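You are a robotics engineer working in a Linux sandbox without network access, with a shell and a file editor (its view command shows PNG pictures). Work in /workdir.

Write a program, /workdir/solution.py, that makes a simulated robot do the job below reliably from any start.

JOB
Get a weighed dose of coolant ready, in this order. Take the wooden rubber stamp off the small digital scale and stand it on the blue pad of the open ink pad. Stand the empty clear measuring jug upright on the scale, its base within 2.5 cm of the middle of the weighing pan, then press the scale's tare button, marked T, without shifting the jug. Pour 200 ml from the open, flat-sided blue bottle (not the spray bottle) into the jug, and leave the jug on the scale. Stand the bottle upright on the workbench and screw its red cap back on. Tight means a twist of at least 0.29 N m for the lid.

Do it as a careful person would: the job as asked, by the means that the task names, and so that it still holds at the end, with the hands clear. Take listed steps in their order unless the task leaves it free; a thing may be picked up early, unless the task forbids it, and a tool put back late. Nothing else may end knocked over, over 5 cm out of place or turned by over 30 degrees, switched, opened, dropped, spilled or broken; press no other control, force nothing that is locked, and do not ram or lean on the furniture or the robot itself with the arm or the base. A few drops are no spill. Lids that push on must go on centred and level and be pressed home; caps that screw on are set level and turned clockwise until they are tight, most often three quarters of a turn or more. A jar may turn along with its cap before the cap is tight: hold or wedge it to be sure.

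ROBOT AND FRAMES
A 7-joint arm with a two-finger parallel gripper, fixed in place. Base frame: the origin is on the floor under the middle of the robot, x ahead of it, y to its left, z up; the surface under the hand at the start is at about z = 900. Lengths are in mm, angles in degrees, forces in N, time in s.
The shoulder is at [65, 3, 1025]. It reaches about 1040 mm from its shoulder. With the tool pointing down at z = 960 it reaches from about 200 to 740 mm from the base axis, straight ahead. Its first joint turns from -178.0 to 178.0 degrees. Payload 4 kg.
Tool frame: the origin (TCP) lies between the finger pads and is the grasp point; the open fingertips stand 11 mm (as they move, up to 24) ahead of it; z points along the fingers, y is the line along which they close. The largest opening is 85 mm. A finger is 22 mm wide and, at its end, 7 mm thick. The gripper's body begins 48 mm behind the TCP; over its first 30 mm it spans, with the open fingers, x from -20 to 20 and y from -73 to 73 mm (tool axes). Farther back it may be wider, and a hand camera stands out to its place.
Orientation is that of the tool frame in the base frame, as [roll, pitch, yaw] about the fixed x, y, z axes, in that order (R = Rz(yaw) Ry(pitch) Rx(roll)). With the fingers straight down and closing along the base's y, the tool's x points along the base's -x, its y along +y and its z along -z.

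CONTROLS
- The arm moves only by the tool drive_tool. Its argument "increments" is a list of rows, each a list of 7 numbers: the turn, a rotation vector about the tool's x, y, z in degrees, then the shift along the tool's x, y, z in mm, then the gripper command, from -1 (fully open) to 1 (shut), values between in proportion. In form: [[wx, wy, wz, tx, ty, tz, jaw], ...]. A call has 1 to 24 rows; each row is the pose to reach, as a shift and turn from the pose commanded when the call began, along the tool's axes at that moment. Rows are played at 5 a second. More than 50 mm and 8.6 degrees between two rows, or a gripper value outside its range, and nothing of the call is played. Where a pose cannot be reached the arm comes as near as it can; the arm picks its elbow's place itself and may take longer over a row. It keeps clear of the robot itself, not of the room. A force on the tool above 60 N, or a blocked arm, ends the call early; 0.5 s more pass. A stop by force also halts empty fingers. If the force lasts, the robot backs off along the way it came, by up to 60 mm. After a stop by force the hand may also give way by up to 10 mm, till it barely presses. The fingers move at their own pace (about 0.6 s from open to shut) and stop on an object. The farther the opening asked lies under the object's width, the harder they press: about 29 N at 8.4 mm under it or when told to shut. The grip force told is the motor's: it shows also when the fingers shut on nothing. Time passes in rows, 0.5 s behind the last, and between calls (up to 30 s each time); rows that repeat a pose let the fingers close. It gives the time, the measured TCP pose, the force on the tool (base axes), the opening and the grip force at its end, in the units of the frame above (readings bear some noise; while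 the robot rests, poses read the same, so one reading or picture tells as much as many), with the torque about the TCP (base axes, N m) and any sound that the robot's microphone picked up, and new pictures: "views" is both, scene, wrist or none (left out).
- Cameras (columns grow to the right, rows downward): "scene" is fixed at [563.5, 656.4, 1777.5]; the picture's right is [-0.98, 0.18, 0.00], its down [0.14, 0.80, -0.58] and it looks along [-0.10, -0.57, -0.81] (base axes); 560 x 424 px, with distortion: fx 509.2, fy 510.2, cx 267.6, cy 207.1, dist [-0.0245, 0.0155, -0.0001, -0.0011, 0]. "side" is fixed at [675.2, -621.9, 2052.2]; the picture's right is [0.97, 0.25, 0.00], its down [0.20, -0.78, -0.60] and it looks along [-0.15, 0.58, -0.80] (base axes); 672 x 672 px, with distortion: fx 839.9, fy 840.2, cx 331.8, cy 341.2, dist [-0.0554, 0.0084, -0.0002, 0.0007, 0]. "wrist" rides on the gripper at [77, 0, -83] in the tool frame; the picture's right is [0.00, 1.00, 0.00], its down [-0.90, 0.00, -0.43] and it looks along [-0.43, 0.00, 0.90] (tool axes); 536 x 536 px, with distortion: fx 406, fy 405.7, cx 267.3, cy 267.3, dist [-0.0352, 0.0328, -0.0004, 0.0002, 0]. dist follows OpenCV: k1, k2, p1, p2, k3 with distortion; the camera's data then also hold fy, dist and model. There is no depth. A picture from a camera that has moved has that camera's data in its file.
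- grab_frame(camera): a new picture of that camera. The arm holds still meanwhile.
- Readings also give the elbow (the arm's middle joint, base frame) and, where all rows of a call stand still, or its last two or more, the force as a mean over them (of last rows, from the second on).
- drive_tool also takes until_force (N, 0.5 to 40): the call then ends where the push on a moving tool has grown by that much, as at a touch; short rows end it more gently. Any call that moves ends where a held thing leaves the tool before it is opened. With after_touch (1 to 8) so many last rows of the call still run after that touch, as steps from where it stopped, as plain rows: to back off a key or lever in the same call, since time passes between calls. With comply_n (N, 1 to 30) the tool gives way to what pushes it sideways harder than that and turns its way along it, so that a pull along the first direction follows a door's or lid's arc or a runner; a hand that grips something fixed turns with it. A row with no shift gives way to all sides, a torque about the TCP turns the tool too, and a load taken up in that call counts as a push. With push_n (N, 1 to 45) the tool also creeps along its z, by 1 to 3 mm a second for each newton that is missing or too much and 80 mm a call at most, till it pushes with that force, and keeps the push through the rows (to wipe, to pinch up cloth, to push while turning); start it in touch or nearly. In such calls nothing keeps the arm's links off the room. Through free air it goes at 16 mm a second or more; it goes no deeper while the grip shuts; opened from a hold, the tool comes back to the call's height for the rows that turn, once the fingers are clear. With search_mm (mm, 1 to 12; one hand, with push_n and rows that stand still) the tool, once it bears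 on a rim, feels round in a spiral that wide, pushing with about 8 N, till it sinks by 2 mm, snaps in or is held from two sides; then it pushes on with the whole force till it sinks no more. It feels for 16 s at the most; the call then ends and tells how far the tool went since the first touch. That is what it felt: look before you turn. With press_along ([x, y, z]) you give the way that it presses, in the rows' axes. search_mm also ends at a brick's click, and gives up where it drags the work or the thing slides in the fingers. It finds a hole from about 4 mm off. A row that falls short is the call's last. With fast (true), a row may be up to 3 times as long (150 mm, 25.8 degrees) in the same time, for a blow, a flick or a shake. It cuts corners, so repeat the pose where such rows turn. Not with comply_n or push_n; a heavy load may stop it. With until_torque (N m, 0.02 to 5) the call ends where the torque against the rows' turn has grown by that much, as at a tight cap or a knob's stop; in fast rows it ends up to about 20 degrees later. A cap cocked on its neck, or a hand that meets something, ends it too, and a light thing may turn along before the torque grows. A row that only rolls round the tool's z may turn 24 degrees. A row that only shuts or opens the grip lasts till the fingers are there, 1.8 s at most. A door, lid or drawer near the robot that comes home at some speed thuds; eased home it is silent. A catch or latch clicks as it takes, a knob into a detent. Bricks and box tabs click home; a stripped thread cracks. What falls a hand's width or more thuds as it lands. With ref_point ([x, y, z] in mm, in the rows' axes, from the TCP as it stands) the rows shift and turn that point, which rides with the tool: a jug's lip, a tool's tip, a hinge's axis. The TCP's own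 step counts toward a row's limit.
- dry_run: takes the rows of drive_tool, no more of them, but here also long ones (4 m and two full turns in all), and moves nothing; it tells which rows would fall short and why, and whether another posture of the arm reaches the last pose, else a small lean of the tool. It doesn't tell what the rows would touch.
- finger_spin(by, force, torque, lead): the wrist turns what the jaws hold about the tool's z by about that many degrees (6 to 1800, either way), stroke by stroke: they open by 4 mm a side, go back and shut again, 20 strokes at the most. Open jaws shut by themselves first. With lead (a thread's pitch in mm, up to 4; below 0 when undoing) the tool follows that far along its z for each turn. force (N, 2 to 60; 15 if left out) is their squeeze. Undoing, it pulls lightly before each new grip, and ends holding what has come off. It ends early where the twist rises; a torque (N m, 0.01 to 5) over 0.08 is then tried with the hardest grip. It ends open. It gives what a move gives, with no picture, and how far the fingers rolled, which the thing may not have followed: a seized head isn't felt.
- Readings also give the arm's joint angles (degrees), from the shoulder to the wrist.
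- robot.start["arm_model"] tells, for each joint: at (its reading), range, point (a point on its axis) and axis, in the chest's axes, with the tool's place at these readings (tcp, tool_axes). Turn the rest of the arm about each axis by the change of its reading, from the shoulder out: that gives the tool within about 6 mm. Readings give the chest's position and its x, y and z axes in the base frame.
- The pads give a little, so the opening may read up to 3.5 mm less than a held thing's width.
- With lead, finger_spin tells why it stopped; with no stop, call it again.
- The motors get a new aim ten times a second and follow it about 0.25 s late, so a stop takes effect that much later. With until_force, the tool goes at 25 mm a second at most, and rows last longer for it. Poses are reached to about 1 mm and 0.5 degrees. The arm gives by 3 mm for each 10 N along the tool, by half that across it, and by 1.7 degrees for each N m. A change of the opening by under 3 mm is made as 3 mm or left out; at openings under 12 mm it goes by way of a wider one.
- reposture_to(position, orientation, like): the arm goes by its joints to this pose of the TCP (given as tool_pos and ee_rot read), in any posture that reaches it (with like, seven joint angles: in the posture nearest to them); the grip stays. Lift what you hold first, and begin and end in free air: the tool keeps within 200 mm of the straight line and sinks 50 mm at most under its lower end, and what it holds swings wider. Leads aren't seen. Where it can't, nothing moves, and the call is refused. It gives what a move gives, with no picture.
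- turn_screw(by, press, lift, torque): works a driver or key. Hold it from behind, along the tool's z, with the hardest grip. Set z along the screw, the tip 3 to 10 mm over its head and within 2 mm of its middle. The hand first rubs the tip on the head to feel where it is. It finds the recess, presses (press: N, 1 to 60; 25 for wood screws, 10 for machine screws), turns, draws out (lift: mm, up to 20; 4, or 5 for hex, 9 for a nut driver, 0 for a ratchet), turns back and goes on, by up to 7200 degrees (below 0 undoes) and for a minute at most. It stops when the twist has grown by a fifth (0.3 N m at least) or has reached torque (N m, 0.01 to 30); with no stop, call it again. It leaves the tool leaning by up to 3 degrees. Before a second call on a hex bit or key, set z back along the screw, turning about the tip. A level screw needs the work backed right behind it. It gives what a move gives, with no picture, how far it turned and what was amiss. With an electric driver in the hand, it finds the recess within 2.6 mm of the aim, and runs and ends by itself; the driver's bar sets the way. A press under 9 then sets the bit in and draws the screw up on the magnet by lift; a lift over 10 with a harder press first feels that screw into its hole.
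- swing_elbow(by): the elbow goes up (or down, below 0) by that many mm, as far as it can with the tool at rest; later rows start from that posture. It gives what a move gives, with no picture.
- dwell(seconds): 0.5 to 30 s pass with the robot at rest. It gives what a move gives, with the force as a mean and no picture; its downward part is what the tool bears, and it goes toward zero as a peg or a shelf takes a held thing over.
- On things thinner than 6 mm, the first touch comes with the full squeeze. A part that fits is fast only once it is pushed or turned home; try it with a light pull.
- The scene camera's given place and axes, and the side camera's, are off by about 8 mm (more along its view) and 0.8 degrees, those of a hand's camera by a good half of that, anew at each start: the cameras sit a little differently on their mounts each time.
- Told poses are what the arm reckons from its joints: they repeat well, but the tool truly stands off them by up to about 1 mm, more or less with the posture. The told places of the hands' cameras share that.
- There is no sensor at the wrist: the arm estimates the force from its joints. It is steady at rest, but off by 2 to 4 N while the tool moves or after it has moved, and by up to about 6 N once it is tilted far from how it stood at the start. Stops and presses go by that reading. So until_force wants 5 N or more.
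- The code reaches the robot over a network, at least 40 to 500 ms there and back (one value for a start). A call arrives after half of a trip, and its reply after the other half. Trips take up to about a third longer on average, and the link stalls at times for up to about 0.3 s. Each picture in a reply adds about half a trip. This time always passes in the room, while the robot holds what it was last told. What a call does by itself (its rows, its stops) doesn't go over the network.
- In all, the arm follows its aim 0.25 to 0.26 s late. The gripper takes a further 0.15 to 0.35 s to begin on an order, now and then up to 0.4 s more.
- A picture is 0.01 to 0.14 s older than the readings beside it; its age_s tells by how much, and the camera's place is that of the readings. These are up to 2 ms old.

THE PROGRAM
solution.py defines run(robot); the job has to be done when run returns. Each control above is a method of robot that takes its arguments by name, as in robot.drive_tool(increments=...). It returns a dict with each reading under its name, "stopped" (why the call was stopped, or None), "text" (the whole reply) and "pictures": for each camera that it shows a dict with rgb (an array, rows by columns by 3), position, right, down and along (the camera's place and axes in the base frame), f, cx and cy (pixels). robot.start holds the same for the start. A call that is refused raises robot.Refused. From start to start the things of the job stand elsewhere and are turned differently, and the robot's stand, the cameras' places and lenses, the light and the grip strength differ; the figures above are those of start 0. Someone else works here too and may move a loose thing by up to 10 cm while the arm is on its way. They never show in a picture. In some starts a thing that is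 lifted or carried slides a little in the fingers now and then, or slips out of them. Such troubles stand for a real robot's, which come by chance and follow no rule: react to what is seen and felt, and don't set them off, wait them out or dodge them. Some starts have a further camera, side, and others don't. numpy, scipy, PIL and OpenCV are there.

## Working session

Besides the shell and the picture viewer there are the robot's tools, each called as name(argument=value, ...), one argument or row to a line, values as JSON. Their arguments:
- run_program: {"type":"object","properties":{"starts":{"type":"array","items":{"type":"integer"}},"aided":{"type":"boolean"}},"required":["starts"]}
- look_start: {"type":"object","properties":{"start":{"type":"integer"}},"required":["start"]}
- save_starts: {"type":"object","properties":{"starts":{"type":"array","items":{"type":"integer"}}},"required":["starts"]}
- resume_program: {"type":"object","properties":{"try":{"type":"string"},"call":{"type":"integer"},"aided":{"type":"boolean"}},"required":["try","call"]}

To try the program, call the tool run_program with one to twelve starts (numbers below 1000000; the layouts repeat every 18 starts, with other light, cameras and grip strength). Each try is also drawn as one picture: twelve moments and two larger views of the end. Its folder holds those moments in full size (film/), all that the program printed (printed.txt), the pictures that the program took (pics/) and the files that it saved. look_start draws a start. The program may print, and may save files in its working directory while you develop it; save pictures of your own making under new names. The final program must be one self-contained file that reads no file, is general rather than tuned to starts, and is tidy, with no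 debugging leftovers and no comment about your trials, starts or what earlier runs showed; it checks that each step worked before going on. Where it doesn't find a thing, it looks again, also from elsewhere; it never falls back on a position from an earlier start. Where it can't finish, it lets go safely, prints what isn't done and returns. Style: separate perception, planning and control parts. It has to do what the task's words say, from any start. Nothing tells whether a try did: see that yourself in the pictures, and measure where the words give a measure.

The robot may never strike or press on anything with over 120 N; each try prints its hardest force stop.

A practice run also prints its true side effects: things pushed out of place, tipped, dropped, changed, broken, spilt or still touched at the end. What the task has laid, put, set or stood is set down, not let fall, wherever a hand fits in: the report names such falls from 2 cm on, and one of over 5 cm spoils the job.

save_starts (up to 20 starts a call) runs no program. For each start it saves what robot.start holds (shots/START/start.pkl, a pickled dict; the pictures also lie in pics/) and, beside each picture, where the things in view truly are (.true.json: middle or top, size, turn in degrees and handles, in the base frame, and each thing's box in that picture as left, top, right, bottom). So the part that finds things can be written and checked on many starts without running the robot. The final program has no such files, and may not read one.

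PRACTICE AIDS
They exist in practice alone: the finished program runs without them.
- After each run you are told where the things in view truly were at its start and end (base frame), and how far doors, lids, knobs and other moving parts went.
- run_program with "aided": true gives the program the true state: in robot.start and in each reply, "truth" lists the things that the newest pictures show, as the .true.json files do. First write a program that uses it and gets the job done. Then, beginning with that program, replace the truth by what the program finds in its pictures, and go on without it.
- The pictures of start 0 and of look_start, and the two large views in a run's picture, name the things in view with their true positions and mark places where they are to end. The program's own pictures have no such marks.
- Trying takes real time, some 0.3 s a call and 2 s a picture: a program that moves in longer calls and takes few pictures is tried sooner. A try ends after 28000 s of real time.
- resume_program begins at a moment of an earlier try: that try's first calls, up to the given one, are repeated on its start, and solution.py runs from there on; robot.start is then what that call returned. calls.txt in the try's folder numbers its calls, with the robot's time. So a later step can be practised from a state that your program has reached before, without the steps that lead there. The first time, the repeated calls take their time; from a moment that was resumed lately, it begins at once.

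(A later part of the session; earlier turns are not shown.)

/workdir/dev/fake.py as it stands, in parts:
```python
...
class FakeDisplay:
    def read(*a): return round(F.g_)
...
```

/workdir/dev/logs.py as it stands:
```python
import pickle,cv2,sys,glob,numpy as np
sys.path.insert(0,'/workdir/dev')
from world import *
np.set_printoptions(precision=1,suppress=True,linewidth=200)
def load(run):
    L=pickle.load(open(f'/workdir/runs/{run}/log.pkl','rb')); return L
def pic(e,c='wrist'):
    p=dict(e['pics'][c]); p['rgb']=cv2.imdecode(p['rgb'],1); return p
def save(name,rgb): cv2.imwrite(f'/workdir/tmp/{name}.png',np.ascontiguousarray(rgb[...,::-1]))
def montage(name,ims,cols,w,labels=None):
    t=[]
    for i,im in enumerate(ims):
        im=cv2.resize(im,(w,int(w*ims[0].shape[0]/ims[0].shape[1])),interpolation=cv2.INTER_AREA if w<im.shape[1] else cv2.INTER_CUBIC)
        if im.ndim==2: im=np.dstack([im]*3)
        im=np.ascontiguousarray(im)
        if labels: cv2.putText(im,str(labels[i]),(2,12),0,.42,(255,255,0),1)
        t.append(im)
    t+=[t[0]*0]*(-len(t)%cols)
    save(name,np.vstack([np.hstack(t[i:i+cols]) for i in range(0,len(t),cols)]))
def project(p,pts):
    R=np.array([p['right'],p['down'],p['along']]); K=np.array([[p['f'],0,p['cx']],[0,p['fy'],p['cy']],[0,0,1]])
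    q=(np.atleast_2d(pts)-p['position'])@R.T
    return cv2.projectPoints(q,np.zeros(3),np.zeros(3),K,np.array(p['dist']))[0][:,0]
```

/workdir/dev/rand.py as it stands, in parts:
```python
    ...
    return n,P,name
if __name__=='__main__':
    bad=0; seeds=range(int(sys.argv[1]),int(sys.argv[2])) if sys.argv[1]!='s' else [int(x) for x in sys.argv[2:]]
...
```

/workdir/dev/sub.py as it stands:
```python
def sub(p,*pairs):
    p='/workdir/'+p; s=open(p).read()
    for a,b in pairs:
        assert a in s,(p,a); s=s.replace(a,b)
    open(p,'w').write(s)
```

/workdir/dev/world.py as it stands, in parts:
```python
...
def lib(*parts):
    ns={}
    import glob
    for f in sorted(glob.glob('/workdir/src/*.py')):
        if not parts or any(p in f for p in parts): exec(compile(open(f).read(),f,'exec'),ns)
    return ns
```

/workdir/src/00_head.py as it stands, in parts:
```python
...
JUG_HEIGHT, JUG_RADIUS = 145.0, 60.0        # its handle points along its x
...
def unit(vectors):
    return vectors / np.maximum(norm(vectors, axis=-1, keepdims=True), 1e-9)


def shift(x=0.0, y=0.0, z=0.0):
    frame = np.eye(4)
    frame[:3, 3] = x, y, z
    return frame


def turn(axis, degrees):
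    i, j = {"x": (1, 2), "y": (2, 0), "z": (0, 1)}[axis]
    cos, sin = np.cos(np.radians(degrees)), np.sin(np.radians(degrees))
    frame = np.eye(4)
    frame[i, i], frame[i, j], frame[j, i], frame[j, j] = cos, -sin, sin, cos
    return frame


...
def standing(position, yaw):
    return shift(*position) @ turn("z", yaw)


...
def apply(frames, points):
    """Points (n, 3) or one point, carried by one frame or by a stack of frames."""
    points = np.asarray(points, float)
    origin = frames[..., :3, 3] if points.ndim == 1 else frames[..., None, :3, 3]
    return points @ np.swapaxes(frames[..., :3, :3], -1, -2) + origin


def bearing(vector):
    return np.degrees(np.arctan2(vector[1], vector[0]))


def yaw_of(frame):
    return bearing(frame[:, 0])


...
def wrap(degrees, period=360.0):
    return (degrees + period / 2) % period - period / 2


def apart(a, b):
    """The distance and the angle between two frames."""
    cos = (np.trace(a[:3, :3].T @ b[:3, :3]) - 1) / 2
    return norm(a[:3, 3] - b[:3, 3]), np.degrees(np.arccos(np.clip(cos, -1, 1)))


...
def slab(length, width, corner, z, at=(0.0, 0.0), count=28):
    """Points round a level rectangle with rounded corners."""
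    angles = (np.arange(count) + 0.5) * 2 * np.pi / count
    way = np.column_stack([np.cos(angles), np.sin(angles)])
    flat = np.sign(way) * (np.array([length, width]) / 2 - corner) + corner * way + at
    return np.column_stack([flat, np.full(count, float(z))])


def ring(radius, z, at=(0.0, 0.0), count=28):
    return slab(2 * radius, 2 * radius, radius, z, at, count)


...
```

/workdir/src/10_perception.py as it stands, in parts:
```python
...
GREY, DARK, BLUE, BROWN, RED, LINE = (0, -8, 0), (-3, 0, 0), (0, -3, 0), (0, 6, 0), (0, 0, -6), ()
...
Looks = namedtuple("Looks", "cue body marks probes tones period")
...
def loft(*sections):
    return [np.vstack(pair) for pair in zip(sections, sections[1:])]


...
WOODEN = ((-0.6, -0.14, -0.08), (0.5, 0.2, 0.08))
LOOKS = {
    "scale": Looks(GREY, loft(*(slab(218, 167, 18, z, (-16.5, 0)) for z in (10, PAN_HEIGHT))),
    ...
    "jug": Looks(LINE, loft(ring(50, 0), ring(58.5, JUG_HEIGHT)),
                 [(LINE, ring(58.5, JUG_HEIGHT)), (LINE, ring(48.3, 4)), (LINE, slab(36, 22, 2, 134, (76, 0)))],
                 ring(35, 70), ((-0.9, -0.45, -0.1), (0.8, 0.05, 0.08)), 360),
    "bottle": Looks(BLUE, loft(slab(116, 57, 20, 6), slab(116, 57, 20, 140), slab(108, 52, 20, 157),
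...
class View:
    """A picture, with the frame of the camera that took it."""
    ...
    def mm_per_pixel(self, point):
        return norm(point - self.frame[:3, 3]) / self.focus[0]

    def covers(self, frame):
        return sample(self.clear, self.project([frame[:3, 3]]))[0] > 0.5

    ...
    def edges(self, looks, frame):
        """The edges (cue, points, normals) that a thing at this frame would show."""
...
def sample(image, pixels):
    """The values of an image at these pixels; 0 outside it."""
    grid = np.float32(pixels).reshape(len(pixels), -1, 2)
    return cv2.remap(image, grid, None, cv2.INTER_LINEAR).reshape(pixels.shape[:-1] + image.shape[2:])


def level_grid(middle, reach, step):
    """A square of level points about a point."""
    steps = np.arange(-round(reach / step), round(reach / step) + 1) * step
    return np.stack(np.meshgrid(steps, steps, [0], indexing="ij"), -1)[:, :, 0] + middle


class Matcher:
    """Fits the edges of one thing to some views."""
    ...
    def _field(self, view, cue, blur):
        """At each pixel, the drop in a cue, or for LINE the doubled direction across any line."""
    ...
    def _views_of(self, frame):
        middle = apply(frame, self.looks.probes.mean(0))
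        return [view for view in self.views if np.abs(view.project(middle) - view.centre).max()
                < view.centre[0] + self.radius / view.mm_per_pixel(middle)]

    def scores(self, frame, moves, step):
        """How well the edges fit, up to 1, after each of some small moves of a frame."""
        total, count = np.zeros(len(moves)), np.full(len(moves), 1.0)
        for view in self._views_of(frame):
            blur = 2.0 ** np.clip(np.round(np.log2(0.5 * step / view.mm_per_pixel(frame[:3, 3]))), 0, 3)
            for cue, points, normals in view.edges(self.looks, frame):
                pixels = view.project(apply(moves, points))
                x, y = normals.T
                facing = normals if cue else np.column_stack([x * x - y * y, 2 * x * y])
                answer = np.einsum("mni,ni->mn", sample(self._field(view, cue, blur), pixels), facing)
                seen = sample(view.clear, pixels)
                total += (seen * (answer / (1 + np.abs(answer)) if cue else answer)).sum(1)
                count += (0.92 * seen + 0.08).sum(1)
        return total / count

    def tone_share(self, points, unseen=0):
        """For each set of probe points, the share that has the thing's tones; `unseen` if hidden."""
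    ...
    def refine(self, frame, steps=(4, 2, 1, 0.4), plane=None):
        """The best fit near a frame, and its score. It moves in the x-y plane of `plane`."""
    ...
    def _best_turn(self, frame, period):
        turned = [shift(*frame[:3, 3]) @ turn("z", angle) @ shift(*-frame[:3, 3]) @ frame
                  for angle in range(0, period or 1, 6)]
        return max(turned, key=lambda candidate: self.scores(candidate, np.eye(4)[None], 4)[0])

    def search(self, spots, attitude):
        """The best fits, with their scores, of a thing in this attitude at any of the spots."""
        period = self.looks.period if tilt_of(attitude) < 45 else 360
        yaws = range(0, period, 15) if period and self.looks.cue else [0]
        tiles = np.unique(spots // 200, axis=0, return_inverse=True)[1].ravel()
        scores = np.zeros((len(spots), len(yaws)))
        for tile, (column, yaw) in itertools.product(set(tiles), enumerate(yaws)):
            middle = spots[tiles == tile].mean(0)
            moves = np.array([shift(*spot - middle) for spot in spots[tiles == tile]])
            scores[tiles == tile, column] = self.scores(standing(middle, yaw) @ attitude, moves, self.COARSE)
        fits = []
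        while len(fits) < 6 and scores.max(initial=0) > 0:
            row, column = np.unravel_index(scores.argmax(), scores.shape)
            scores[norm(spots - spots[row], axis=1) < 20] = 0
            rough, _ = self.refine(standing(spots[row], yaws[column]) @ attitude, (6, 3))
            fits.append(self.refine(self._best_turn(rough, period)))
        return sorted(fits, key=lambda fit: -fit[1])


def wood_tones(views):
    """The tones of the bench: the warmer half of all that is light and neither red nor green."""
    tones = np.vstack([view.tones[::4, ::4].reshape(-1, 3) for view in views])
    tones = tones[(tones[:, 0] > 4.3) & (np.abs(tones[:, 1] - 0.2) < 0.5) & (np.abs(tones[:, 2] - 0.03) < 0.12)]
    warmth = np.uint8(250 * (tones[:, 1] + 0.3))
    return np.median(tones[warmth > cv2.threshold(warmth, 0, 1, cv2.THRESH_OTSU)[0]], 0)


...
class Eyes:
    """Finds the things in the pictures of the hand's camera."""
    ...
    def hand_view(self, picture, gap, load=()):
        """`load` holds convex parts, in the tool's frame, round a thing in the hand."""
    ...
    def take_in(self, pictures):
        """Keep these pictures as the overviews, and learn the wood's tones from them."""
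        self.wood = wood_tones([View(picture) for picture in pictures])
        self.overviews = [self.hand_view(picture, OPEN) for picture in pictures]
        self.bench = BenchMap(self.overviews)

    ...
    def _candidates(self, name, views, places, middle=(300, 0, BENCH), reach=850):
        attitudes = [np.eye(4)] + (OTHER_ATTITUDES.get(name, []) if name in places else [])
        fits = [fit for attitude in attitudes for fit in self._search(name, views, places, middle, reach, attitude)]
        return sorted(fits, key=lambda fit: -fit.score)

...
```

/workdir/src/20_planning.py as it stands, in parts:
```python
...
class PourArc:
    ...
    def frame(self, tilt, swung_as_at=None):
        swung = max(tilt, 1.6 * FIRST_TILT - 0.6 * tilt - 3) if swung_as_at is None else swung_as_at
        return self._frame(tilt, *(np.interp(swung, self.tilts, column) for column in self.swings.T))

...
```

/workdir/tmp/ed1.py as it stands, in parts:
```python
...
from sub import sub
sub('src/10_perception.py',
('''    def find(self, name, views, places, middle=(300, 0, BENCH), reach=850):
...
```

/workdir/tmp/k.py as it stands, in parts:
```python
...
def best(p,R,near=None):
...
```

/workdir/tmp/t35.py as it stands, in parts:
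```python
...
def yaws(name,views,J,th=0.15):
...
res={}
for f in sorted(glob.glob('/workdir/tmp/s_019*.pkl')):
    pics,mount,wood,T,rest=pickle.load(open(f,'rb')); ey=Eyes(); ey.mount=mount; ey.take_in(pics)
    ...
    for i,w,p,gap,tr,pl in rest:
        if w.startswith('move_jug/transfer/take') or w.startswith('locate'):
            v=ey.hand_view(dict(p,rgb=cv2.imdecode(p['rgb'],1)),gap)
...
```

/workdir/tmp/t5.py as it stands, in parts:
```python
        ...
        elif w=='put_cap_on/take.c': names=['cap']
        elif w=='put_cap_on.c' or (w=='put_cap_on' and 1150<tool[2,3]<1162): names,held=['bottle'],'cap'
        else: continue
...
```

View /workdir/tmp/m.png

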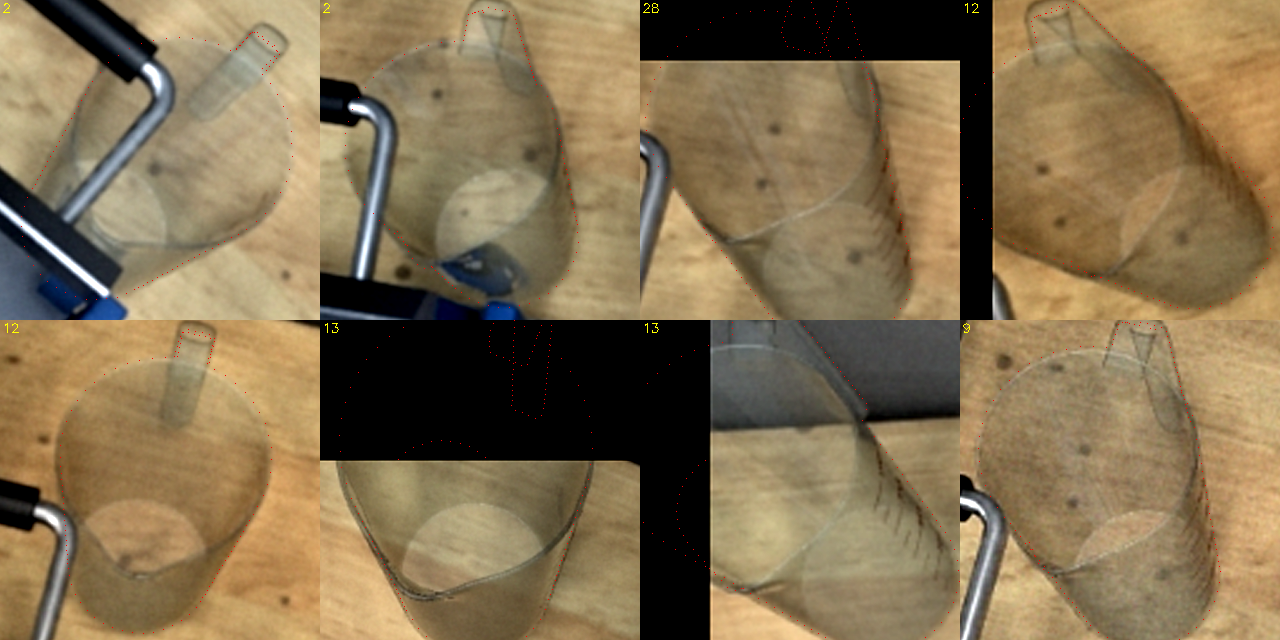

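```bash
cd /workdir && cat > tmp/t37.py <<'E'
import sys,time; sys.path.insert(0,'/workdir/dev')
from logs import *
ns=lib(); globals().update({k:v for k,v in ns.items() if k not in('load',)})
body=loft(ring(50, 0), ring(58.5, JUG_HEIGHT))
def bar(x=93,z=135,w=20,t=9): return np.vstack([slab(x-57,w,2,z-t,((x+57)/2,0)),slab(x-6-58,w-2,2,z,((x-6+58)/2,0))])
def down(x=95,w=19,z0=35,z1=122,t=9): return np.vstack([slab(t,w-2,3,z0,(x-2,0)),slab(t,w,3,z1,(x,0))])
def rim(x=66,r=8,z=144): return np.vstack([ring(58.5,145),ring(r,z,(-x,0))])
def val(m,views,J,looks,th=.15,blur=1.):
    t=0
    for v in m._views_of(J):
        for cue,pts,n in v.edges(looks,J):
            px=v.project(pts); x,y=n.T; ans=(sample(m._field(v,cue,blur),px)*(n if cue else np.column_stack([x*x-y*y,2*x*y]))).sum(1)
            if cue: ans=ans/(1+abs(ans))
            t+=(sample(v.clear,px)*(ans-th)).sum()
    return t
LK=lambda b,marks: Looks(LINE,b,marks,ring(35,70),None,360)
def sets():
  for f in sorted(glob.glob('/workdir/tmp/s_019*.pkl')):
    pics,mount,wood,T,rest=pickle.load(open(f,'rb')); ey=Eyes(); ey.mount=mount; ey.take_in(pics)
    S=[('survey',ey.overviews,T['jug'])]
    for i,w,p,gap,tr,pl in rest:
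        if w.startswith('move_jug/transfer/take') or w.startswith('locate'):
            v=ey.hand_view(dict(p,rgb=cv2.imdecode(p['rgb'],1)),gap)
            if v.covers(tr['jug']): S.append((w[:4],[v],tr['jug']))
    for k,vs,J in S:
        m=Matcher(LK(body,[(LINE,ring(58.5,145)),(LINE,ring(48.3,4))])._replace(period=0),vs); J,_=m.refine(J,(1,.5)); yield k,vs,J,m
if __name__=='__main__':
  V={}
  for fn,ps in ((bar,dict(x=(90,93,96,99),z=(132,135,138),w=(18,20,22,24),t=(6,9,12))),(down,dict(x=(92,95,98),w=(17,19,21,23),z0=(25,35,45),z1=(110,122,130),t=(7,9,12))),(rim,dict(x=(60,63,66,69),r=(5,8,12),z=(140,144)))):
    for p,vals in ps.items():
        for x in vals: V[fn.__name__,p,x]=fn(**{p:x})
  R=dict.fromkeys(V,0)
  for k,vs,J,m in sets():
    for key,part in V.items(): R[key]+=val(m,vs,J,LK([part],[]))
  print(*[f'{k}:{v:.0f}' for k,v in R.items()])
E
python tmp/t37.py
```

```text
('bar', 'x', 90):73 ('bar', 'x', 93):91 ('bar', 'x', 96):231 ('bar', 'x', 99):282 ('bar', 'z', 132):-124 ('bar', 'z', 135):91 ('bar', 'z', 138):345 ('bar', 'w', 18):43 ('bar', 'w', 20):91 ('bar', 'w', 22):166 ('bar', 'w', 24):217 ('bar', 't', 6):219 ('bar', 't', 9):91 ('bar', 't', 12):-15 ('down', 'x', 92):557 ('down', 'x', 95):1030 ('down', 'x', 98):543 ('down', 'w', 17):699 ('down', 'w', 19):1030 ('down', 'w', 21):1223 ('down', 'w', 23):1254 ('down', 'z0', 25):962 ('down', 'z0', 35):1030 ('down', 'z0', 45):871 ('down', 'z1', 110):863 ('down', 'z1', 122):1030 ('down', 'z1', 130):941 ('down', 't', 7):802 ('down', 't', 9):1030 ('down', 't', 12):1052 ('rim', 'x', 60):1754 ('rim', 'x', 63):1839 ('rim', 'x', 66):1844 ('rim', 'x', 69):1716 ('rim', 'r', 5):1793 ('rim', 'r', 8):1844 ('rim', 'r', 12):1615 ('rim', 'z', 140):1800 ('rim', 'z', 144):1844
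```

```bash
cd /workdir && cat > tmp/t38.py <<'E'
__name__='x'
exec(open('/workdir/tmp/t37.py').read())
B=bar(97,138,23,7); D=down(95,22,31,124,10); Rm=rim(64.5,7,144)
V={'marks':LK([D],[(LINE,B),(LINE,Rm)]),'D+R':LK([D],[(LINE,Rm)]),'joint':LK(body+[B,D],[(LINE,Rm)]),'joint+D':LK(body+[B,D],[(LINE,Rm),(LINE,D)]),
   'dark':LK(body+[B,D],[(LINE,Rm),((-12,-8,0),D)]),'dark2':LK(body+[B,D],[(LINE,Rm),((-12,-8,0),D),(LINE,D)]),'darkonly':LK([Rm],[((-12,-8,0),D),((-12,-8,0),B)])}
res={}
for k,vs,J,m in sets():
    for n,l in V.items():
        r=np.array([val(m,vs,J@turn('z',a),l) for a in range(0,360,6)]); r-=np.median(r)
        res.setdefault((k,n),[]).append((np.r_[r[:3],r[-2:]].max(),r[4:-3].max()))
for k,v in res.items(): v=np.array(v); print(k,(v[:,0]>v[:,1]).sum(),'of',len(v),np.sort(v[:,0]/np.maximum(v[:,1],.1))[:12])
E
time python tmp/t38.py
```

```text
('survey', 'marks') 12 of 12 [2.1 2.6 3.7 3.8 4.  4.3 4.3 6.1 6.7 6.9 7.4 8.7]
('survey', 'D+R') 12 of 12 [2.3 2.6 2.8 3.2 3.4 3.4 4.7 5.2 5.2 5.9 8.2 8.3]
('survey', 'joint') 12 of 12 [1.7 1.9 2.7 2.8 3.1 3.5 4.2 4.6 5.4 6.8 8.3 8.6]
('survey', 'joint+D') 12 of 12 [ 2.   2.2  2.4  3.1  3.6  4.2  4.3  5.9  7.1  8.5  8.9 12.3]
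('survey', 'dark') 12 of 12 [ 1.3  2.2  2.4  3.1  3.9  4.   4.1  4.9  5.7  9.2 10.6 11. ]
('survey', 'dark2') 12 of 12 [ 1.5  2.4  2.6  3.2  3.8  4.9  4.9  6.   6.5  8.  10.2 12.1]
('survey', 'darkonly') 12 of 12 [1.7 2.  2.1 3.2 3.6 3.7 4.  5.1 5.2 5.8 6.  7.5]
('move', 'marks') 26 of 27 [0.7 1.4 1.4 1.6 1.9 1.9 1.9 2.  2.  2.1 2.2 2.5]
('move', 'D+R') 24 of 27 [0.8 0.9 0.9 1.1 1.3 1.7 1.8 1.8 1.9 2.2 2.3 2.3]
('move', 'joint') 27 of 27 [1.1 1.3 1.3 1.4 1.4 1.5 1.6 1.8 1.8 1.8 1.9 2. ]
('move', 'joint+D') 25 of 27 [0.8 0.9 1.2 1.4 1.5 1.6 1.8 1.9 2.  2.5 2.6 2.6]
('move', 'dark') 24 of 27 [0.8 0.9 0.9 1.5 1.7 1.7 1.7 1.8 1.8 1.9 2.1 2.3]
('move', 'dark2') 24 of 27 [0.8 0.8 0.9 1.4 1.6 1.7 2.  2.1 2.3 2.4 2.5 2.5]
('move', 'darkonly') 22 of 27 [0.6 0.8 0.8 0.9 0.9 1.1 1.1 1.1 1.2 1.2 1.3 1.3]
('loca', 'marks') 11 of 16 [0.  0.  0.6 0.7 0.7 1.1 1.2 1.8 2.  2.3 2.3 2.4]
('loca', 'D+R') 10 of 16 [0.  0.  0.5 0.5 0.8 1.  1.3 1.9 2.1 2.1 2.2 2.3]
('loca', 'joint') 11 of 16 [0.3 0.7 0.8 1.  1.  1.  1.  1.1 1.5 1.9 2.3 2.4]
('loca', 'joint+D') 10 of 16 [0.1 0.4 0.5 0.9 0.9 1.  1.  1.8 1.9 2.2 2.4 2.4]
('loca', 'dark') 11 of 16 [0.6 0.8 0.9 0.9 1.  1.1 1.4 1.5 1.6 2.1 2.5 2.6]
('loca', 'dark2') 12 of 16 [0.6 0.8 0.8 1.  1.1 1.1 1.4 1.4 1.9 2.5 2.7 3.1]
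('loca', 'darkonly') 9 of 16 [0.  0.  0.4 0.5 0.6 0.8 0.9 1.  1.2 1.7 1.9 2.2]
real	0m33.025s
user	0m32.:00s
sys	0m0.180s
```

```bash
cd /workdir && grep -l jug_has_moved tmp/t*.py dev/*.py; cat > tmp/t39.py <<'E'
# scores of the jug at the truth in all confirm views, and with the fixed cameras
import sys,time; sys.path.insert(0,'/workdir/dev')
from logs import *
ns=lib(); globals().update({k:v for k,v in ns.items() if k not in('load',)}); np.set_printoptions(precision=2)
R={}
for f in sorted(glob.glob('/workdir/tmp/s_019*.pkl')):
    pics,mount,wood,T,rest=pickle.load(open(f,'rb')); ey=Eyes(); ey.mount=mount; ey.take_in(pics)
    for n in (5,8):
        c=ey._candidates('jug',ey.overviews[:n],{k:v for k,v in T.items() if k!='jug'})
        R.setdefault(f'survey{n}',[]).append((c[0].score,*apart(c[0].frame,T['jug']),max([x.score for x in c if apart(x.frame,T['jug'])[0]>40],default=0)))
    for i,w,p,gap,tr,pl in rest:
        if w.startswith(('move_jug','tare')):
            v=ey.hand_view(dict(p,rgb=cv2.imdecode(p['rgb'],1)),gap)
            fr,s=Matcher(LOOKS['jug'],[v]).refine(shift(3,-3)@tr['jug']); R.setdefault(w[:4],[]).append((s,*apart(fr,tr['jug'])))
import os
if not os.path.exists('/workdir/tmp/fixed.pkl'):
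    F=[]
    for d in sorted(glob.glob('/workdir/runs/019*')):
        for e in load(d.split('/')[-1]):
            if 'watch_jug' in e['where']: F+=[(pic(e,c),e['places']) for c in e['pics']]
    pickle.dump(F,open('/workdir/tmp/fixed.pkl','wb'))
for p,places in pickle.load(open('/workdir/tmp/fixed.pkl','rb')):
    view = View(p); view.tones -= wood_tones([view])
    scale, score = Matcher(LOOKS["scale"], [view]).refine(places["scale"], (12, 6, 3, 1.5))
    place = scale @ inv(places["scale"]) @ places["jug"]
    fits = Matcher(LOOKS["jug"], [view]).search(level_grid(place[:3, 3], 110, 8).reshape(-1, 3), turn("z", yaw_of(place)))
    d=apart(fits[0][0],place)[0]; R.setdefault('fixed '+('right' if d<16 else 'wrong'),[]).append((fits[0][1],score,d))
for k,v in R.items(): print(k,len(v),*np.percentile(v,[0,10,50,90,100],axis=0).T)
E
python tmp/t39.py
python - <<'E'
import sys; sys.path.insert(0,'dev')
from sub import sub
sub('src/10_perception.py',
("""                 [(LINE, ring(58.5, JUG_HEIGHT)), (LINE, ring(48.3, 4)), (LINE, slab(36, 22, 2, 134, (76, 0)))],
""","""                 [(LINE, part) for part in (ring(48.3, 4), *JUG_RIM, *JUG_HANDLE)],
"""),
("""LOOKS = {""","""JUG_RIM = loft(ring(58.5, JUG_HEIGHT), ring(7, 144, (-64.5, 0)))
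JUG_HANDLE = [*loft(slab(40, 23, 2, 131, (77, 0)), slab(33, 21, 2, 138, (74.5, 0))),
              *loft(slab(10, 20, 3, 31, (93, 0)), slab(10, 22, 3, 124, (95, 0)))]
LOOKS = {"""),
('''    def scores(self, frame, moves, step):
        """How well the edges fit, up to 1, after each of some small moves of a frame."""
''','''    def _evidence(self, frame, moves, step):
        """After each of some small moves of a frame: how many edge points fit, and of how many."""
'''),
("""        return total / count

""",'''        return total, count

    def scores(self, frame, moves, step):
        """How well the edges fit, up to 1."""
        return np.divide(*self._evidence(frame, moves, step))

'''),
("""        return max(turned, key=lambda candidate: self.scores(candidate, np.eye(4)[None], 4)[0])
""","""        total, count = np.hstack([self._evidence(candidate, np.eye(4)[None], 3) for candidate in turned])
        total[0] += 5       # in doubt, leave it as it is
        return turned[np.argmax(total - 0.15 * count)]
"""),
("""            rough, _ = self.refine(standing(spots[row], yaws[column]) @ attitude, (6, 3))
""","""            rough, _ = self.refine(standing(spots[row], yaws[column]) @ attitude, (6, 3, 1.5))
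"""))
E
echo; python tmp/t39.py
```

```text
dev/fake.py
survey5 12 [0.42 0.53 0.65 0.68 0.69] [0.4  0.71 1.43 3.63 5.02] [  0.3    0.34   1.02  42.43 113.6 ] [0.24 0.3  0.36 0.41 0.44]
survey8 12 [0.43 0.54 0.61 0.66 0.66] [0.51 0.87 1.53 3.53 5.  ] [  0.04   0.33   1.36  71.63 113.6 ] [0.25 0.3  0.36 0.4  0.44]
move 56 [0.5  0.56 0.62 0.69 0.76] [0.   0.72 2.18 3.3  3.84] [0.   0.3  0.89 2.96 9.19]
tare 38 [0.35 0.41 0.56 0.62 0.65] [0.4  0.6  1.41 2.7  3.31] [ 0.15  0.99  3.34  8.78 10.67]
fixed right 29 [0.25 0.32 0.52 0.62 0.67] [0.17 0.21 0.61 0.75 0.76] [ 0.6   0.97  1.89  6.9  12.64]
fixed wrong 19 [0.25 0.28 0.31 0.36 0.38] [0.07 0.23 0.35 0.58 0.61] [ 36.88  83.78 103.5  137.51 154.85]

survey5 12 [0.47 0.54 0.64 0.68 0.7 ] [0.4  0.45 1.62 3.57 4.5 ] [0.07 0.07 0.35 0.67 0.77] [0.27 0.29 0.34 0.39 0.42]
survey8 12 [0.47 0.55 0.61 0.66 0.66] [0.45 0.53 1.43 3.53 4.4 ] [0.   0.   0.04 0.46 0.63] [0.25 0.27 0.33 0.39 0.42]
move 56 [0.49 0.54 0.61 0.68 0.75] [0.4  0.72 2.09 3.44 4.4 ] [0.   0.14 0.98 1.6  2.09]
tare 38 [0.34 0.38 0.54 0.6  0.65] [0.4  0.6  1.41 2.7  3.31] [ 0.28  0.93  3.    7.55 10.05]
fixed right 31 [0.24 0.32 0.49 0.63 0.67] [0.17 0.19 0.61 0.75 0.76] [ 0.41  1.    2.1   6.56 12.69]
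fixed wrong 17 [0.28 0.29 0.32 0.35 0.36] [0.07 0.25 0.35 0.56 0.61] [ 36.14  37.3   94.17 132.59 155.36]
```

```bash
cd /workdir && grep "put_cap_on\|recover\|REFUSED" runs/019_start15/trace.txt | grep -v picture | cut -c1-200 | sed 's/put_cap_on.//' | grep -v "seat_cap/move" | head -50; cat tmp/t16.py
```

```text
REFUSED reposture_to it found no way there; nothing moved [ 60.   5.   0.  31.   0. 112.   0.]
REFUSED reposture_to it found no way there; nothing moved [ 17.   6.   3.  96.  78.  10. -91.]
REFUSED reposture_to it found no way there; nothing moved [ -9.   4. -40.  71. 105.  -9. -93.]
204 take/come_up/grip/hold_still 317.0 drive_ p[446.6, 29.9, 1190.5] F[0.7, -0.6, 1.8] Mz-0.15 gap 58.0/0.0 q[-61, 27, -48, 80, 144, -97, -75] 
205 take/come_up/travel/follow/repose 319.9 repost p[534.8, 123.9, 1412.5] F[0.3, -0.2, 2.6] Mz-0.35 gap 58.4/0.0 q[-54, 11, -38, 78, 106, -82, -75]  miss 2
206 take/come_up/travel/follow/repose 323.1 repost p[320.7, 69.3, 1208.8] F[1.5, 0.2, 2.4] Mz0.02 gap 58.0/0.1 q[-84, -1, -66, 84, 152, -109, -42]  miss 12
REFUSED reposture_to it found no way there; nothing moved [-91. -45. -63. 106. 141. -96. -29.]
207 take/come_up/travel/follow/repose/move/drive 326.7 drive_ p[323.2, 141.1, 1038.9] F[1.1, 0.5, 1.1] Mz-0.04 gap 58.0/0.2 q[-87, -39, -67, 106, 145, -91, -35] 
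209 take/come_up/advance/move/drive 328.1 drive_ p[325.8, 141.2, 973.8] F[-0.2, 0.2, 0.3] Mz-0.08 gap 58.4/0.1 q[-90, -42, -74, 115, 140, -82, -31] 
211 take/feel/drive 330.8 drive_ p[326.2, 141.6, 928.9] F[0.5, 0.2, 1.7] Mz0.03 gap 58.0/0.1 q[-94, -45, -79, 120, 134, -76, -27] 
212 take/grip/hold_still 332.9 drive_ p[326.2, 141.6, 929.1] F[0.5, 0.2, 1.8] Mz0.02 gap 39.3/20.8 q[-94, -45, -79, 120, 134, -76, -27] 
213 take/move/drive 334.8 drive_ p[325.6, 141.5, 1039.2] F[-0.1, 0.3, 0.4] Mz-0.16 gap 39.3/21.2 q[-87, -39, -68, 106, 145, -90, -36] 
214 recover/wait 336.8 dwell p[325.9, 142.2, 1038.5] F[0.5, -0.3, 0.8] Mz-0.2 gap 39.3/20.5 q[-87, -39, -68, 106, 145, -90, -36] 
215 recover/go_back/set_down/move/drive 338.2 drive_ p[326.0, 140.6, 957.0] F[1.2, 1.5, 0.7] Mz0.05 gap 39.3/20.7 q[-91, -43, -76, 117, 138, -79, -30] 
216 recover/go_back/set_down/feel/drive 341.6 drive_ p[326.6, 141.9, 928.9] F[0.4, 0.1, 1.4] Mz0.02 gap 39.3/20.3 q[-94, -44, -80, 120, 135, -76, -28] ["stopped in row 14: the force on the tool change
217 recover/go_back/set_down/release/grip/hold_still 343.0 drive_ p[326.6, 142.0, 928.9] F[0.5, 0.2, 1.0] Mz0.02 gap 58.0/0.1 q[-94, -44, -80, 120, 135, -76, -28] 
218 recover/go_back/move/drive 344.2 drive_ p[324.8, 141.0, 974.2] F[0.6, 0.7, 0.3] Mz-0.16 gap 58.0/0.0 q[-90, -41, -74, 115, 140, -81, -31] 
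219 recover/go_back/move/drive 345.4 drive_ p[323.9, 141.8, 1038.3] F[0.9, 1.9, 0.2] Mz-0.11 gap 58.0/0.0 q[-86, -39, -68, 106, 145, -90, -36] 
REFUSED reposture_to it found no way there; nothing moved [-95. -15. -57.  94. 106. -43. -41.]
227 take/come_up/grip/hold_still 366.8 drive_ p[267.4, 110.5, 1246.2] F[1.7, -0.2, 0.5] Mz-0.12 gap 58.0/0.1 q[26, -24, 0, 91, -1, 91, 1] 
228 take/come_up/travel/follow/repose 371.8 repost p[326.4, 142.8, 1038.8] F[0.2, 0.0, 0.7] Mz0.03 gap 58.0/0.0 q[30, 0, 2, 108, 0, 72, 82]  miss 2
230 take/come_up/advance/move/drive 373.4 drive_ p[325.8, 142.5, 974.1] F[1.2, 0.8, 1.9] Mz-0.05 gap 58.0/0.1 q[29, 4, 2, 116, 0, 59, 82] 
232 take/feel/drive 376.3 drive_ p[326.9, 141.2, 928.4] F[1.1, -0.4, 0.2] Mz0.01 gap 58.0/0.1 q[29, 8, 1, 122, 0, 50, 82] 
233 take/grip/hold_still 377.8 drive_ p[326.9, 141.3, 928.6] F[1.1, -0.4, 0.2] Mz0.0 gap 39.7/20.6 q[29, 8, 1, 122, 0, 50, 82] 
234 take/move/drive 379.6 drive_ p[326.8, 141.0, 1039.2] F[0.4, 0.8, 0.8] Mz-0.15 gap 39.7/20.8 q[29, 0, 1, 108, 0, 72, 82] 
235 travel/follow/repose 382.1 repost p[240.1, 322.8, 1177.0] F[1.3, 0.3, 1.0] Mz-0.13 gap 39.7/21.0 q[30, 11, -36, 73, 3, 99, 76]  miss 0
236 travel/follow/repose 386.1 repost p[469.4, 26.3, 1223.0] F[-0.7, 0.8, 0.9] Mz-0.01 gap 39.7/20.9 q[-9, 20, -33, 52, 19, 114, 138]  miss 1
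237 travel/follow/repose 387.8 repost p[438.8, 111.4, 1180.0] F[0.4, -1.2, 0.8] Mz-0.17 gap 39.7/20.7 q[-10, 15, -38, 68, 10, 100, 156]  miss 0
240 seat_cap/feel/drive 391.4 drive_ p[446.1, 111.3, 1151.8] F[1.2, 0.2, 2.6] Mz0.09 gap 39.7/21.1 q[-11, 15, -38, 73, 10, 95, 156] ["stopped in row 7: the force on the tool changed by as m
242 seat_cap/feel/drive 394.4 drive_ p[445.1, 110.7, 1152.0] F[1.0, 1.0, 1.8] Mz-0.04 gap 39.7/20.4 q[-11, 15, -38, 73, 10, 95, 156] ["stopped in row 7: the force on the tool changed by as 
244 seat_cap/feel/drive 397.5 drive_ p[446.8, 110.6, 1151.9] F[0.3, 0.7, 0.4] Mz0.03 gap 39.7/20.7 q[-11, 16, -38, 72, 10, 96, 156] ["stopped in row 8: the force on the tool changed by as m
246 seat_cap/feel/drive 400.4 drive_ p[446.9, 111.8, 1152.0] F[0.3, 0.8, 1.1] Mz0.01 gap 39.7/21.0 q[-11, 16, -38, 72, 10, 96, 156] ["stopped in row 6: the force on the tool changed by as m
248 seat_cap/feel/drive 403.4 drive_ p[444.5, 110.7, 1151.9] F[0.9, 0.2, 2.0] Mz0.03 gap 39.7/20.9 q[-11, 15, -38, 73, 10, 95, 156] ["stopped in row 6: the force on the tool changed by as m
250 seat_cap/feel/drive 406.3 drive_ p[447.4, 109.5, 1151.9] F[0.8, 0.7, 1.4] Mz0.09 gap 39.7/20.6 q[-11, 16, -38, 72, 10, 96, 156] ["stopped in row 7: the force on the tool changed by as m
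252 seat_cap/feel/drive 409.2 drive_ p[445.6, 113.6, 1151.9] F[-0.8, 0.7, 0.9] Mz0.0 gap 39.7/20.8 q[-11, 16, -38, 72, 10, 95, 156] ["stopped in row 6: the force on the tool changed by as m
254 seat_cap/feel/drive 412.2 drive_ p[444.9, 109.2, 1151.8] F[1.0, 0.4, 1.3] Mz0.06 gap 39.7/21.1 q[-12, 15, -38, 73, 9, 95, 156] ["stopped in row 6: the force on the tool changed by as mu
256 seat_cap/feel/drive 415.2 drive_ p[448.0, 111.4, 1151.8] F[0.9, 0.1, 2.4] Mz0.04 gap 39.7/20.7 q[-11, 16, -38, 72, 10, 96, 156] ["stopped in row 7: the force on the tool changed by as m
258 seat_cap/feel/drive 418.3 drive_ p[444.4, 111.7, 1151.8] F[0.4, 0.2, 0.4] Mz0.05 gap 39.7/20.4 q[-11, 15, -38, 73, 10, 95, 156] ["stopped in row 7: the force on the tool changed by as m
260 seat_cap/feel/drive 421.4 drive_ p[446.9, 109.0, 1151.9] F[0.6, -0.4, 1.6] Mz-0.01 gap 39.7/20.8 q[-11, 16, -38, 72, 10, 95, 156] ["stopped in row 7: the force on the tool changed by as
262 seat_cap/feel/drive 424.4 drive_ p[447.3, 113.1, 1151.8] F[-0.2, 0.7, 2.2] Mz-0.03 gap 39.7/20.5 q[-10, 16, -38, 72, 10, 96, 156] ["stopped in row 7: the force on the tool changed by as
264 seat_cap/feel/drive 427.4 drive_ p[443.7, 109.9, 1151.8] F[0.1, 0.3, 2.1] Mz-0.07 gap 39.7/20.9 q[-11, 15, -38, 72, 9, 96, 156] ["stopped in row 7: the force on the tool changed by as m
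266 seat_cap/feel/drive 432.0 drive_ p[448.5, 109.4, 1136.4] F[0.2, 1.0, 1.1] Mz0.0 gap 39.7/21.0 q[-12, 16, -38, 75, 10, 92, 156] ["stopped in row 15: the force on the tool changed by as m
268 twist/hold_still 433.6 drive_ p[448.4, 109.3, 1136.3] F[-0.2, -1.8, 14.4] Mz0.04 gap 39.7/21.1 q[-12, 15, -38, 75, 10, 92, 156] 
269 twist/roll 442.9 drive_ p[448.6, 111.0, 1132.9] F[-1.1, -0.6, 15.4] Mz0.07 gap 39.7/21.8 q[24, 12, 10, 77, -2, 91, -163] 
270 twist/hold_still 444.1 drive_ p[448.7, 110.9, 1133.0] F[1.8, -1.2, 1.4] Mz-0.13 gap 39.7/20.1 q[24, 12, 10, 77, -2, 91, -164] 
272 go_back/grip/hold_still 445.9 drive_ p[448.2, 110.2, 1133.1] F[0.4, 0.2, 0.5] Mz-0.25 gap 85.3/0.0 q[24, 12, 10, 77, -2, 91, -164] 
273 go_back/rise_to/move/drive 447.1 drive_ p[448.3, 109.7, 1179.5] F[1.2, 0.4, -0.1] Mz-0.22 gap 85.3/0.1 q[24, 12, 11, 68, -2, 100, -163] 
REFUSED reposture_to it found no way there; nothing moved [ 60.   5.   0.  31.   0. 112.   0.]
import sys,time; sys.path.insert(0,'/workdir/dev')
from logs import *
ns=lib(); globals().update({k:v for k,v in ns.items() if k not in('load',)})
for r in sys.argv[1:]:
    L=load(r); print(r)
    for i,e in enumerate(L):
        if ('seat_cap' in e['where'] or 'screw_cap' in e['where']) and e['name']!='grab_frame':
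            R=e['rep']; b,l=e['T']['coolant bottle'],e['T']['lid']; kw={k:round(v,2) for k,v in e['kw'].items() if k not in('increments','views')}
            print(' ',i,e['where'].split('/')[2],e['where'].split('/')[3],kw,'tool-neck',np.array(R['tool_pos'])-[*b['centre'][:2],900],'F',R['wrist_force'],'Mz',R['moment'][2],'q7',round(R['joint angles'][6]),(R['stopped'] or '')[:50], [x[:110] for x in R['text'].split('\n') if 'search' in x or 'felt' in x] or '')
    idx=[i for i,e in enumerate(L) if 'put_cap_on' in e['where'] and e['pics']]
    for i in idx[2:]:
        e=L[i]; b,l=e['T']['coolant bottle'],e['T']['lid']; print('   pic',i,'bottle',b['centre'],b['yaw'],'est',L[i+1]['places']['bottle'][:2,3]-b['centre'][:2],'lid-tool',np.array(l['centre'])-e['rep']['tool_pos'],l.get('yaw'),l.get('tilt'),l['foot_top_z'],{k:v for k,v in l.items() if k not in('centre','yaw','tilt','foot_top_z','name','size','box','handles')})
```

```bash
cd /workdir && cat > tmp/t40.py <<'E'
import sys,time; sys.path.insert(0,'/workdir/dev')
from logs import *
ns=lib(); globals().update({k:v for k,v in ns.items() if k not in('load',)})
ims=[];lab=[]
for r in sys.argv[1:]:
    L=load(r); F=[i for i,e in enumerate(L) if 'seat_cap/feel' in e['where']]
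    if not F: continue
    i=max(i for i in range(F[0]) if L[i]['pics']); e=L[i]; roll=next(x for x in L[F[-1]:] if 'roll' in x['where'])
    R=Rotation.from_euler('xyz',e['rep']['ee_rot'],degrees=True).as_matrix(); tp=lambda x:np.array(x['rep']['tool_pos'])
    b=L[F[0]]['places']['bottle']; neck=np.array(e['T']['coolant bottle']['centre'])
    print(r,'dabs',len(F),'seat-first (tool axes)',((tp(L[F[-1]])-tp(L[F[0]]))@R)[:2],'seat-bottle est',((tp(L[F[-1]])-b[:3,3])@R)[:2],'true-est',((neck-b[:3,3])@R)[:2],'cap in tool',((e['T']['lid']['centre']-tp(e))@R),e['T']['lid']['tilt'],'rel yaw',round(wrap(yaw_of(b)-yaw_of(R),180)))
E
python tmp/t40.py 019_start{2,8,9,11,12,13,14,15,18,19,21}
```

```text
019_start2 dabs 1 seat-first (tool axes) [0. 0.] seat-bottle est [ 0.5 -0.9] true-est [ 0.8 -0.8] cap in tool [-0.  -0.2 18.7] 0 rel yaw -53
019_start8 dabs 3 seat-first (tool axes) [ 1.5 -0.9] seat-bottle est [ 0.3 -0.1] true-est [ 0.6 -0.8] cap in tool [ 0.8  0.1 18.4] 0 rel yaw -86
019_start9 dabs 1 seat-first (tool axes) [0. 0.] seat-bottle est [-0.9 -0.9] true-est [-1.3 -0.9] cap in tool [ 0.4 -0.2 15.9] 0 rel yaw -54
019_start11 dabs 1 seat-first (tool axes) [0. 0.] seat-bottle est [-1.7  0.5] true-est [-1.  -0.4] cap in tool [ 0.6 -0.6 18.5] 0 rel yaw 60
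019_start12 dabs 1 seat-first (tool axes) [0. 0.] seat-bottle est [-0.5 -1.3] true-est [-1.1 -1.9] cap in tool [-0.1 -0.3 18. ] 1 rel yaw 67
019_start13 dabs 3 seat-first (tool axes) [ 0.9 -1.5] seat-bottle est [-2.7 -2. ] true-est [-0.8 -2.1] cap in tool [ 1.1 -0.7 17.5] 0 rel yaw -28
019_start14 dabs 2 seat-first (tool axes) [ 0.6 -0.6] seat-bottle est [ 2.1 -0.4] true-est [ 0.9 -0.8] cap in tool [-1.5  0.  17.6] 1 rel yaw 67
019_start15 dabs 14 seat-first (tool axes) [-2.4 -1.9] seat-bottle est [-1.9 -1.3] true-est [-1.4 -0.2] cap in tool [ 0.8 -0.3 18. ] 0 rel yaw 89
019_start18 dabs 1 seat-first (tool axes) [0. 0.] seat-bottle est [-0.6  0.3] true-est [-1.3  0.6] cap in tool [-0.3 -0.4 18.1] 0 rel yaw -51
019_start19 dabs 1 seat-first (tool axes) [0. 0.] seat-bottle est [ 0.8 -0.6] true-est [0.8 0.3] cap in tool [-1.1  0.6 17.5] 0 rel yaw -59
019_start21 dabs 3 seat-first (tool axes) [-0.6 -1.4] seat-bottle est [-0.2  0.2] true-est [0.5 0.5] cap in tool [ 0.8  0.5 23.4] 0 rel yaw -58
```

```bash
cd /workdir && cat > tmp/t41.py <<'E'
# the bench round the scale, rectified, after the pour
import sys,time; sys.path.insert(0,'/workdir/dev')
from logs import *
ns=lib(); globals().update({k:v for k,v in ns.items() if k not in('load',)})
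ims=[];lab=[]
for r in sys.argv[1:]:
    L=load(r); last=max(i for i,e in enumerate(L) if e['where'].startswith('pour/pour')); S=L[last]['places']['scale']; lip=np.array(L[last]['rep']['tool_pos'])
    d=unit((lip-S[:3,3])*[1,1,0]); spot=S[:3,3]+70*d; best=[]
    for i,e in enumerate(L):
        if i>last and 'wrist' in e['pics']:
            p=pic(e); ey=Eyes(); ey.wood=0; v=ey.hand_view(p,e['rep']['finger_gap'])
            if sample(v.clear,v.project(spot+ring(45,18))).mean()>.9: best.append((v.mm_per_pixel(spot),i))
    if not best: continue
    i=min(best)[1]; p=pic(L[i]); G=apply(standing(spot,bearing(d)),level_grid((0,0,18),110,.6))
    im=sample(p['rgb'],View(p).project(G)).astype(float); ims.append(np.clip((im-np.median(im))*1.8+120,0,255).astype(np.uint8)); lab.append(f'{r} {i}')
montage('m',ims,4,320,lab)
E
python tmp/t41.py 019_start{2,8,9,11,12,13,14,15,18,19,21,28}
```

```text
(no output)
```

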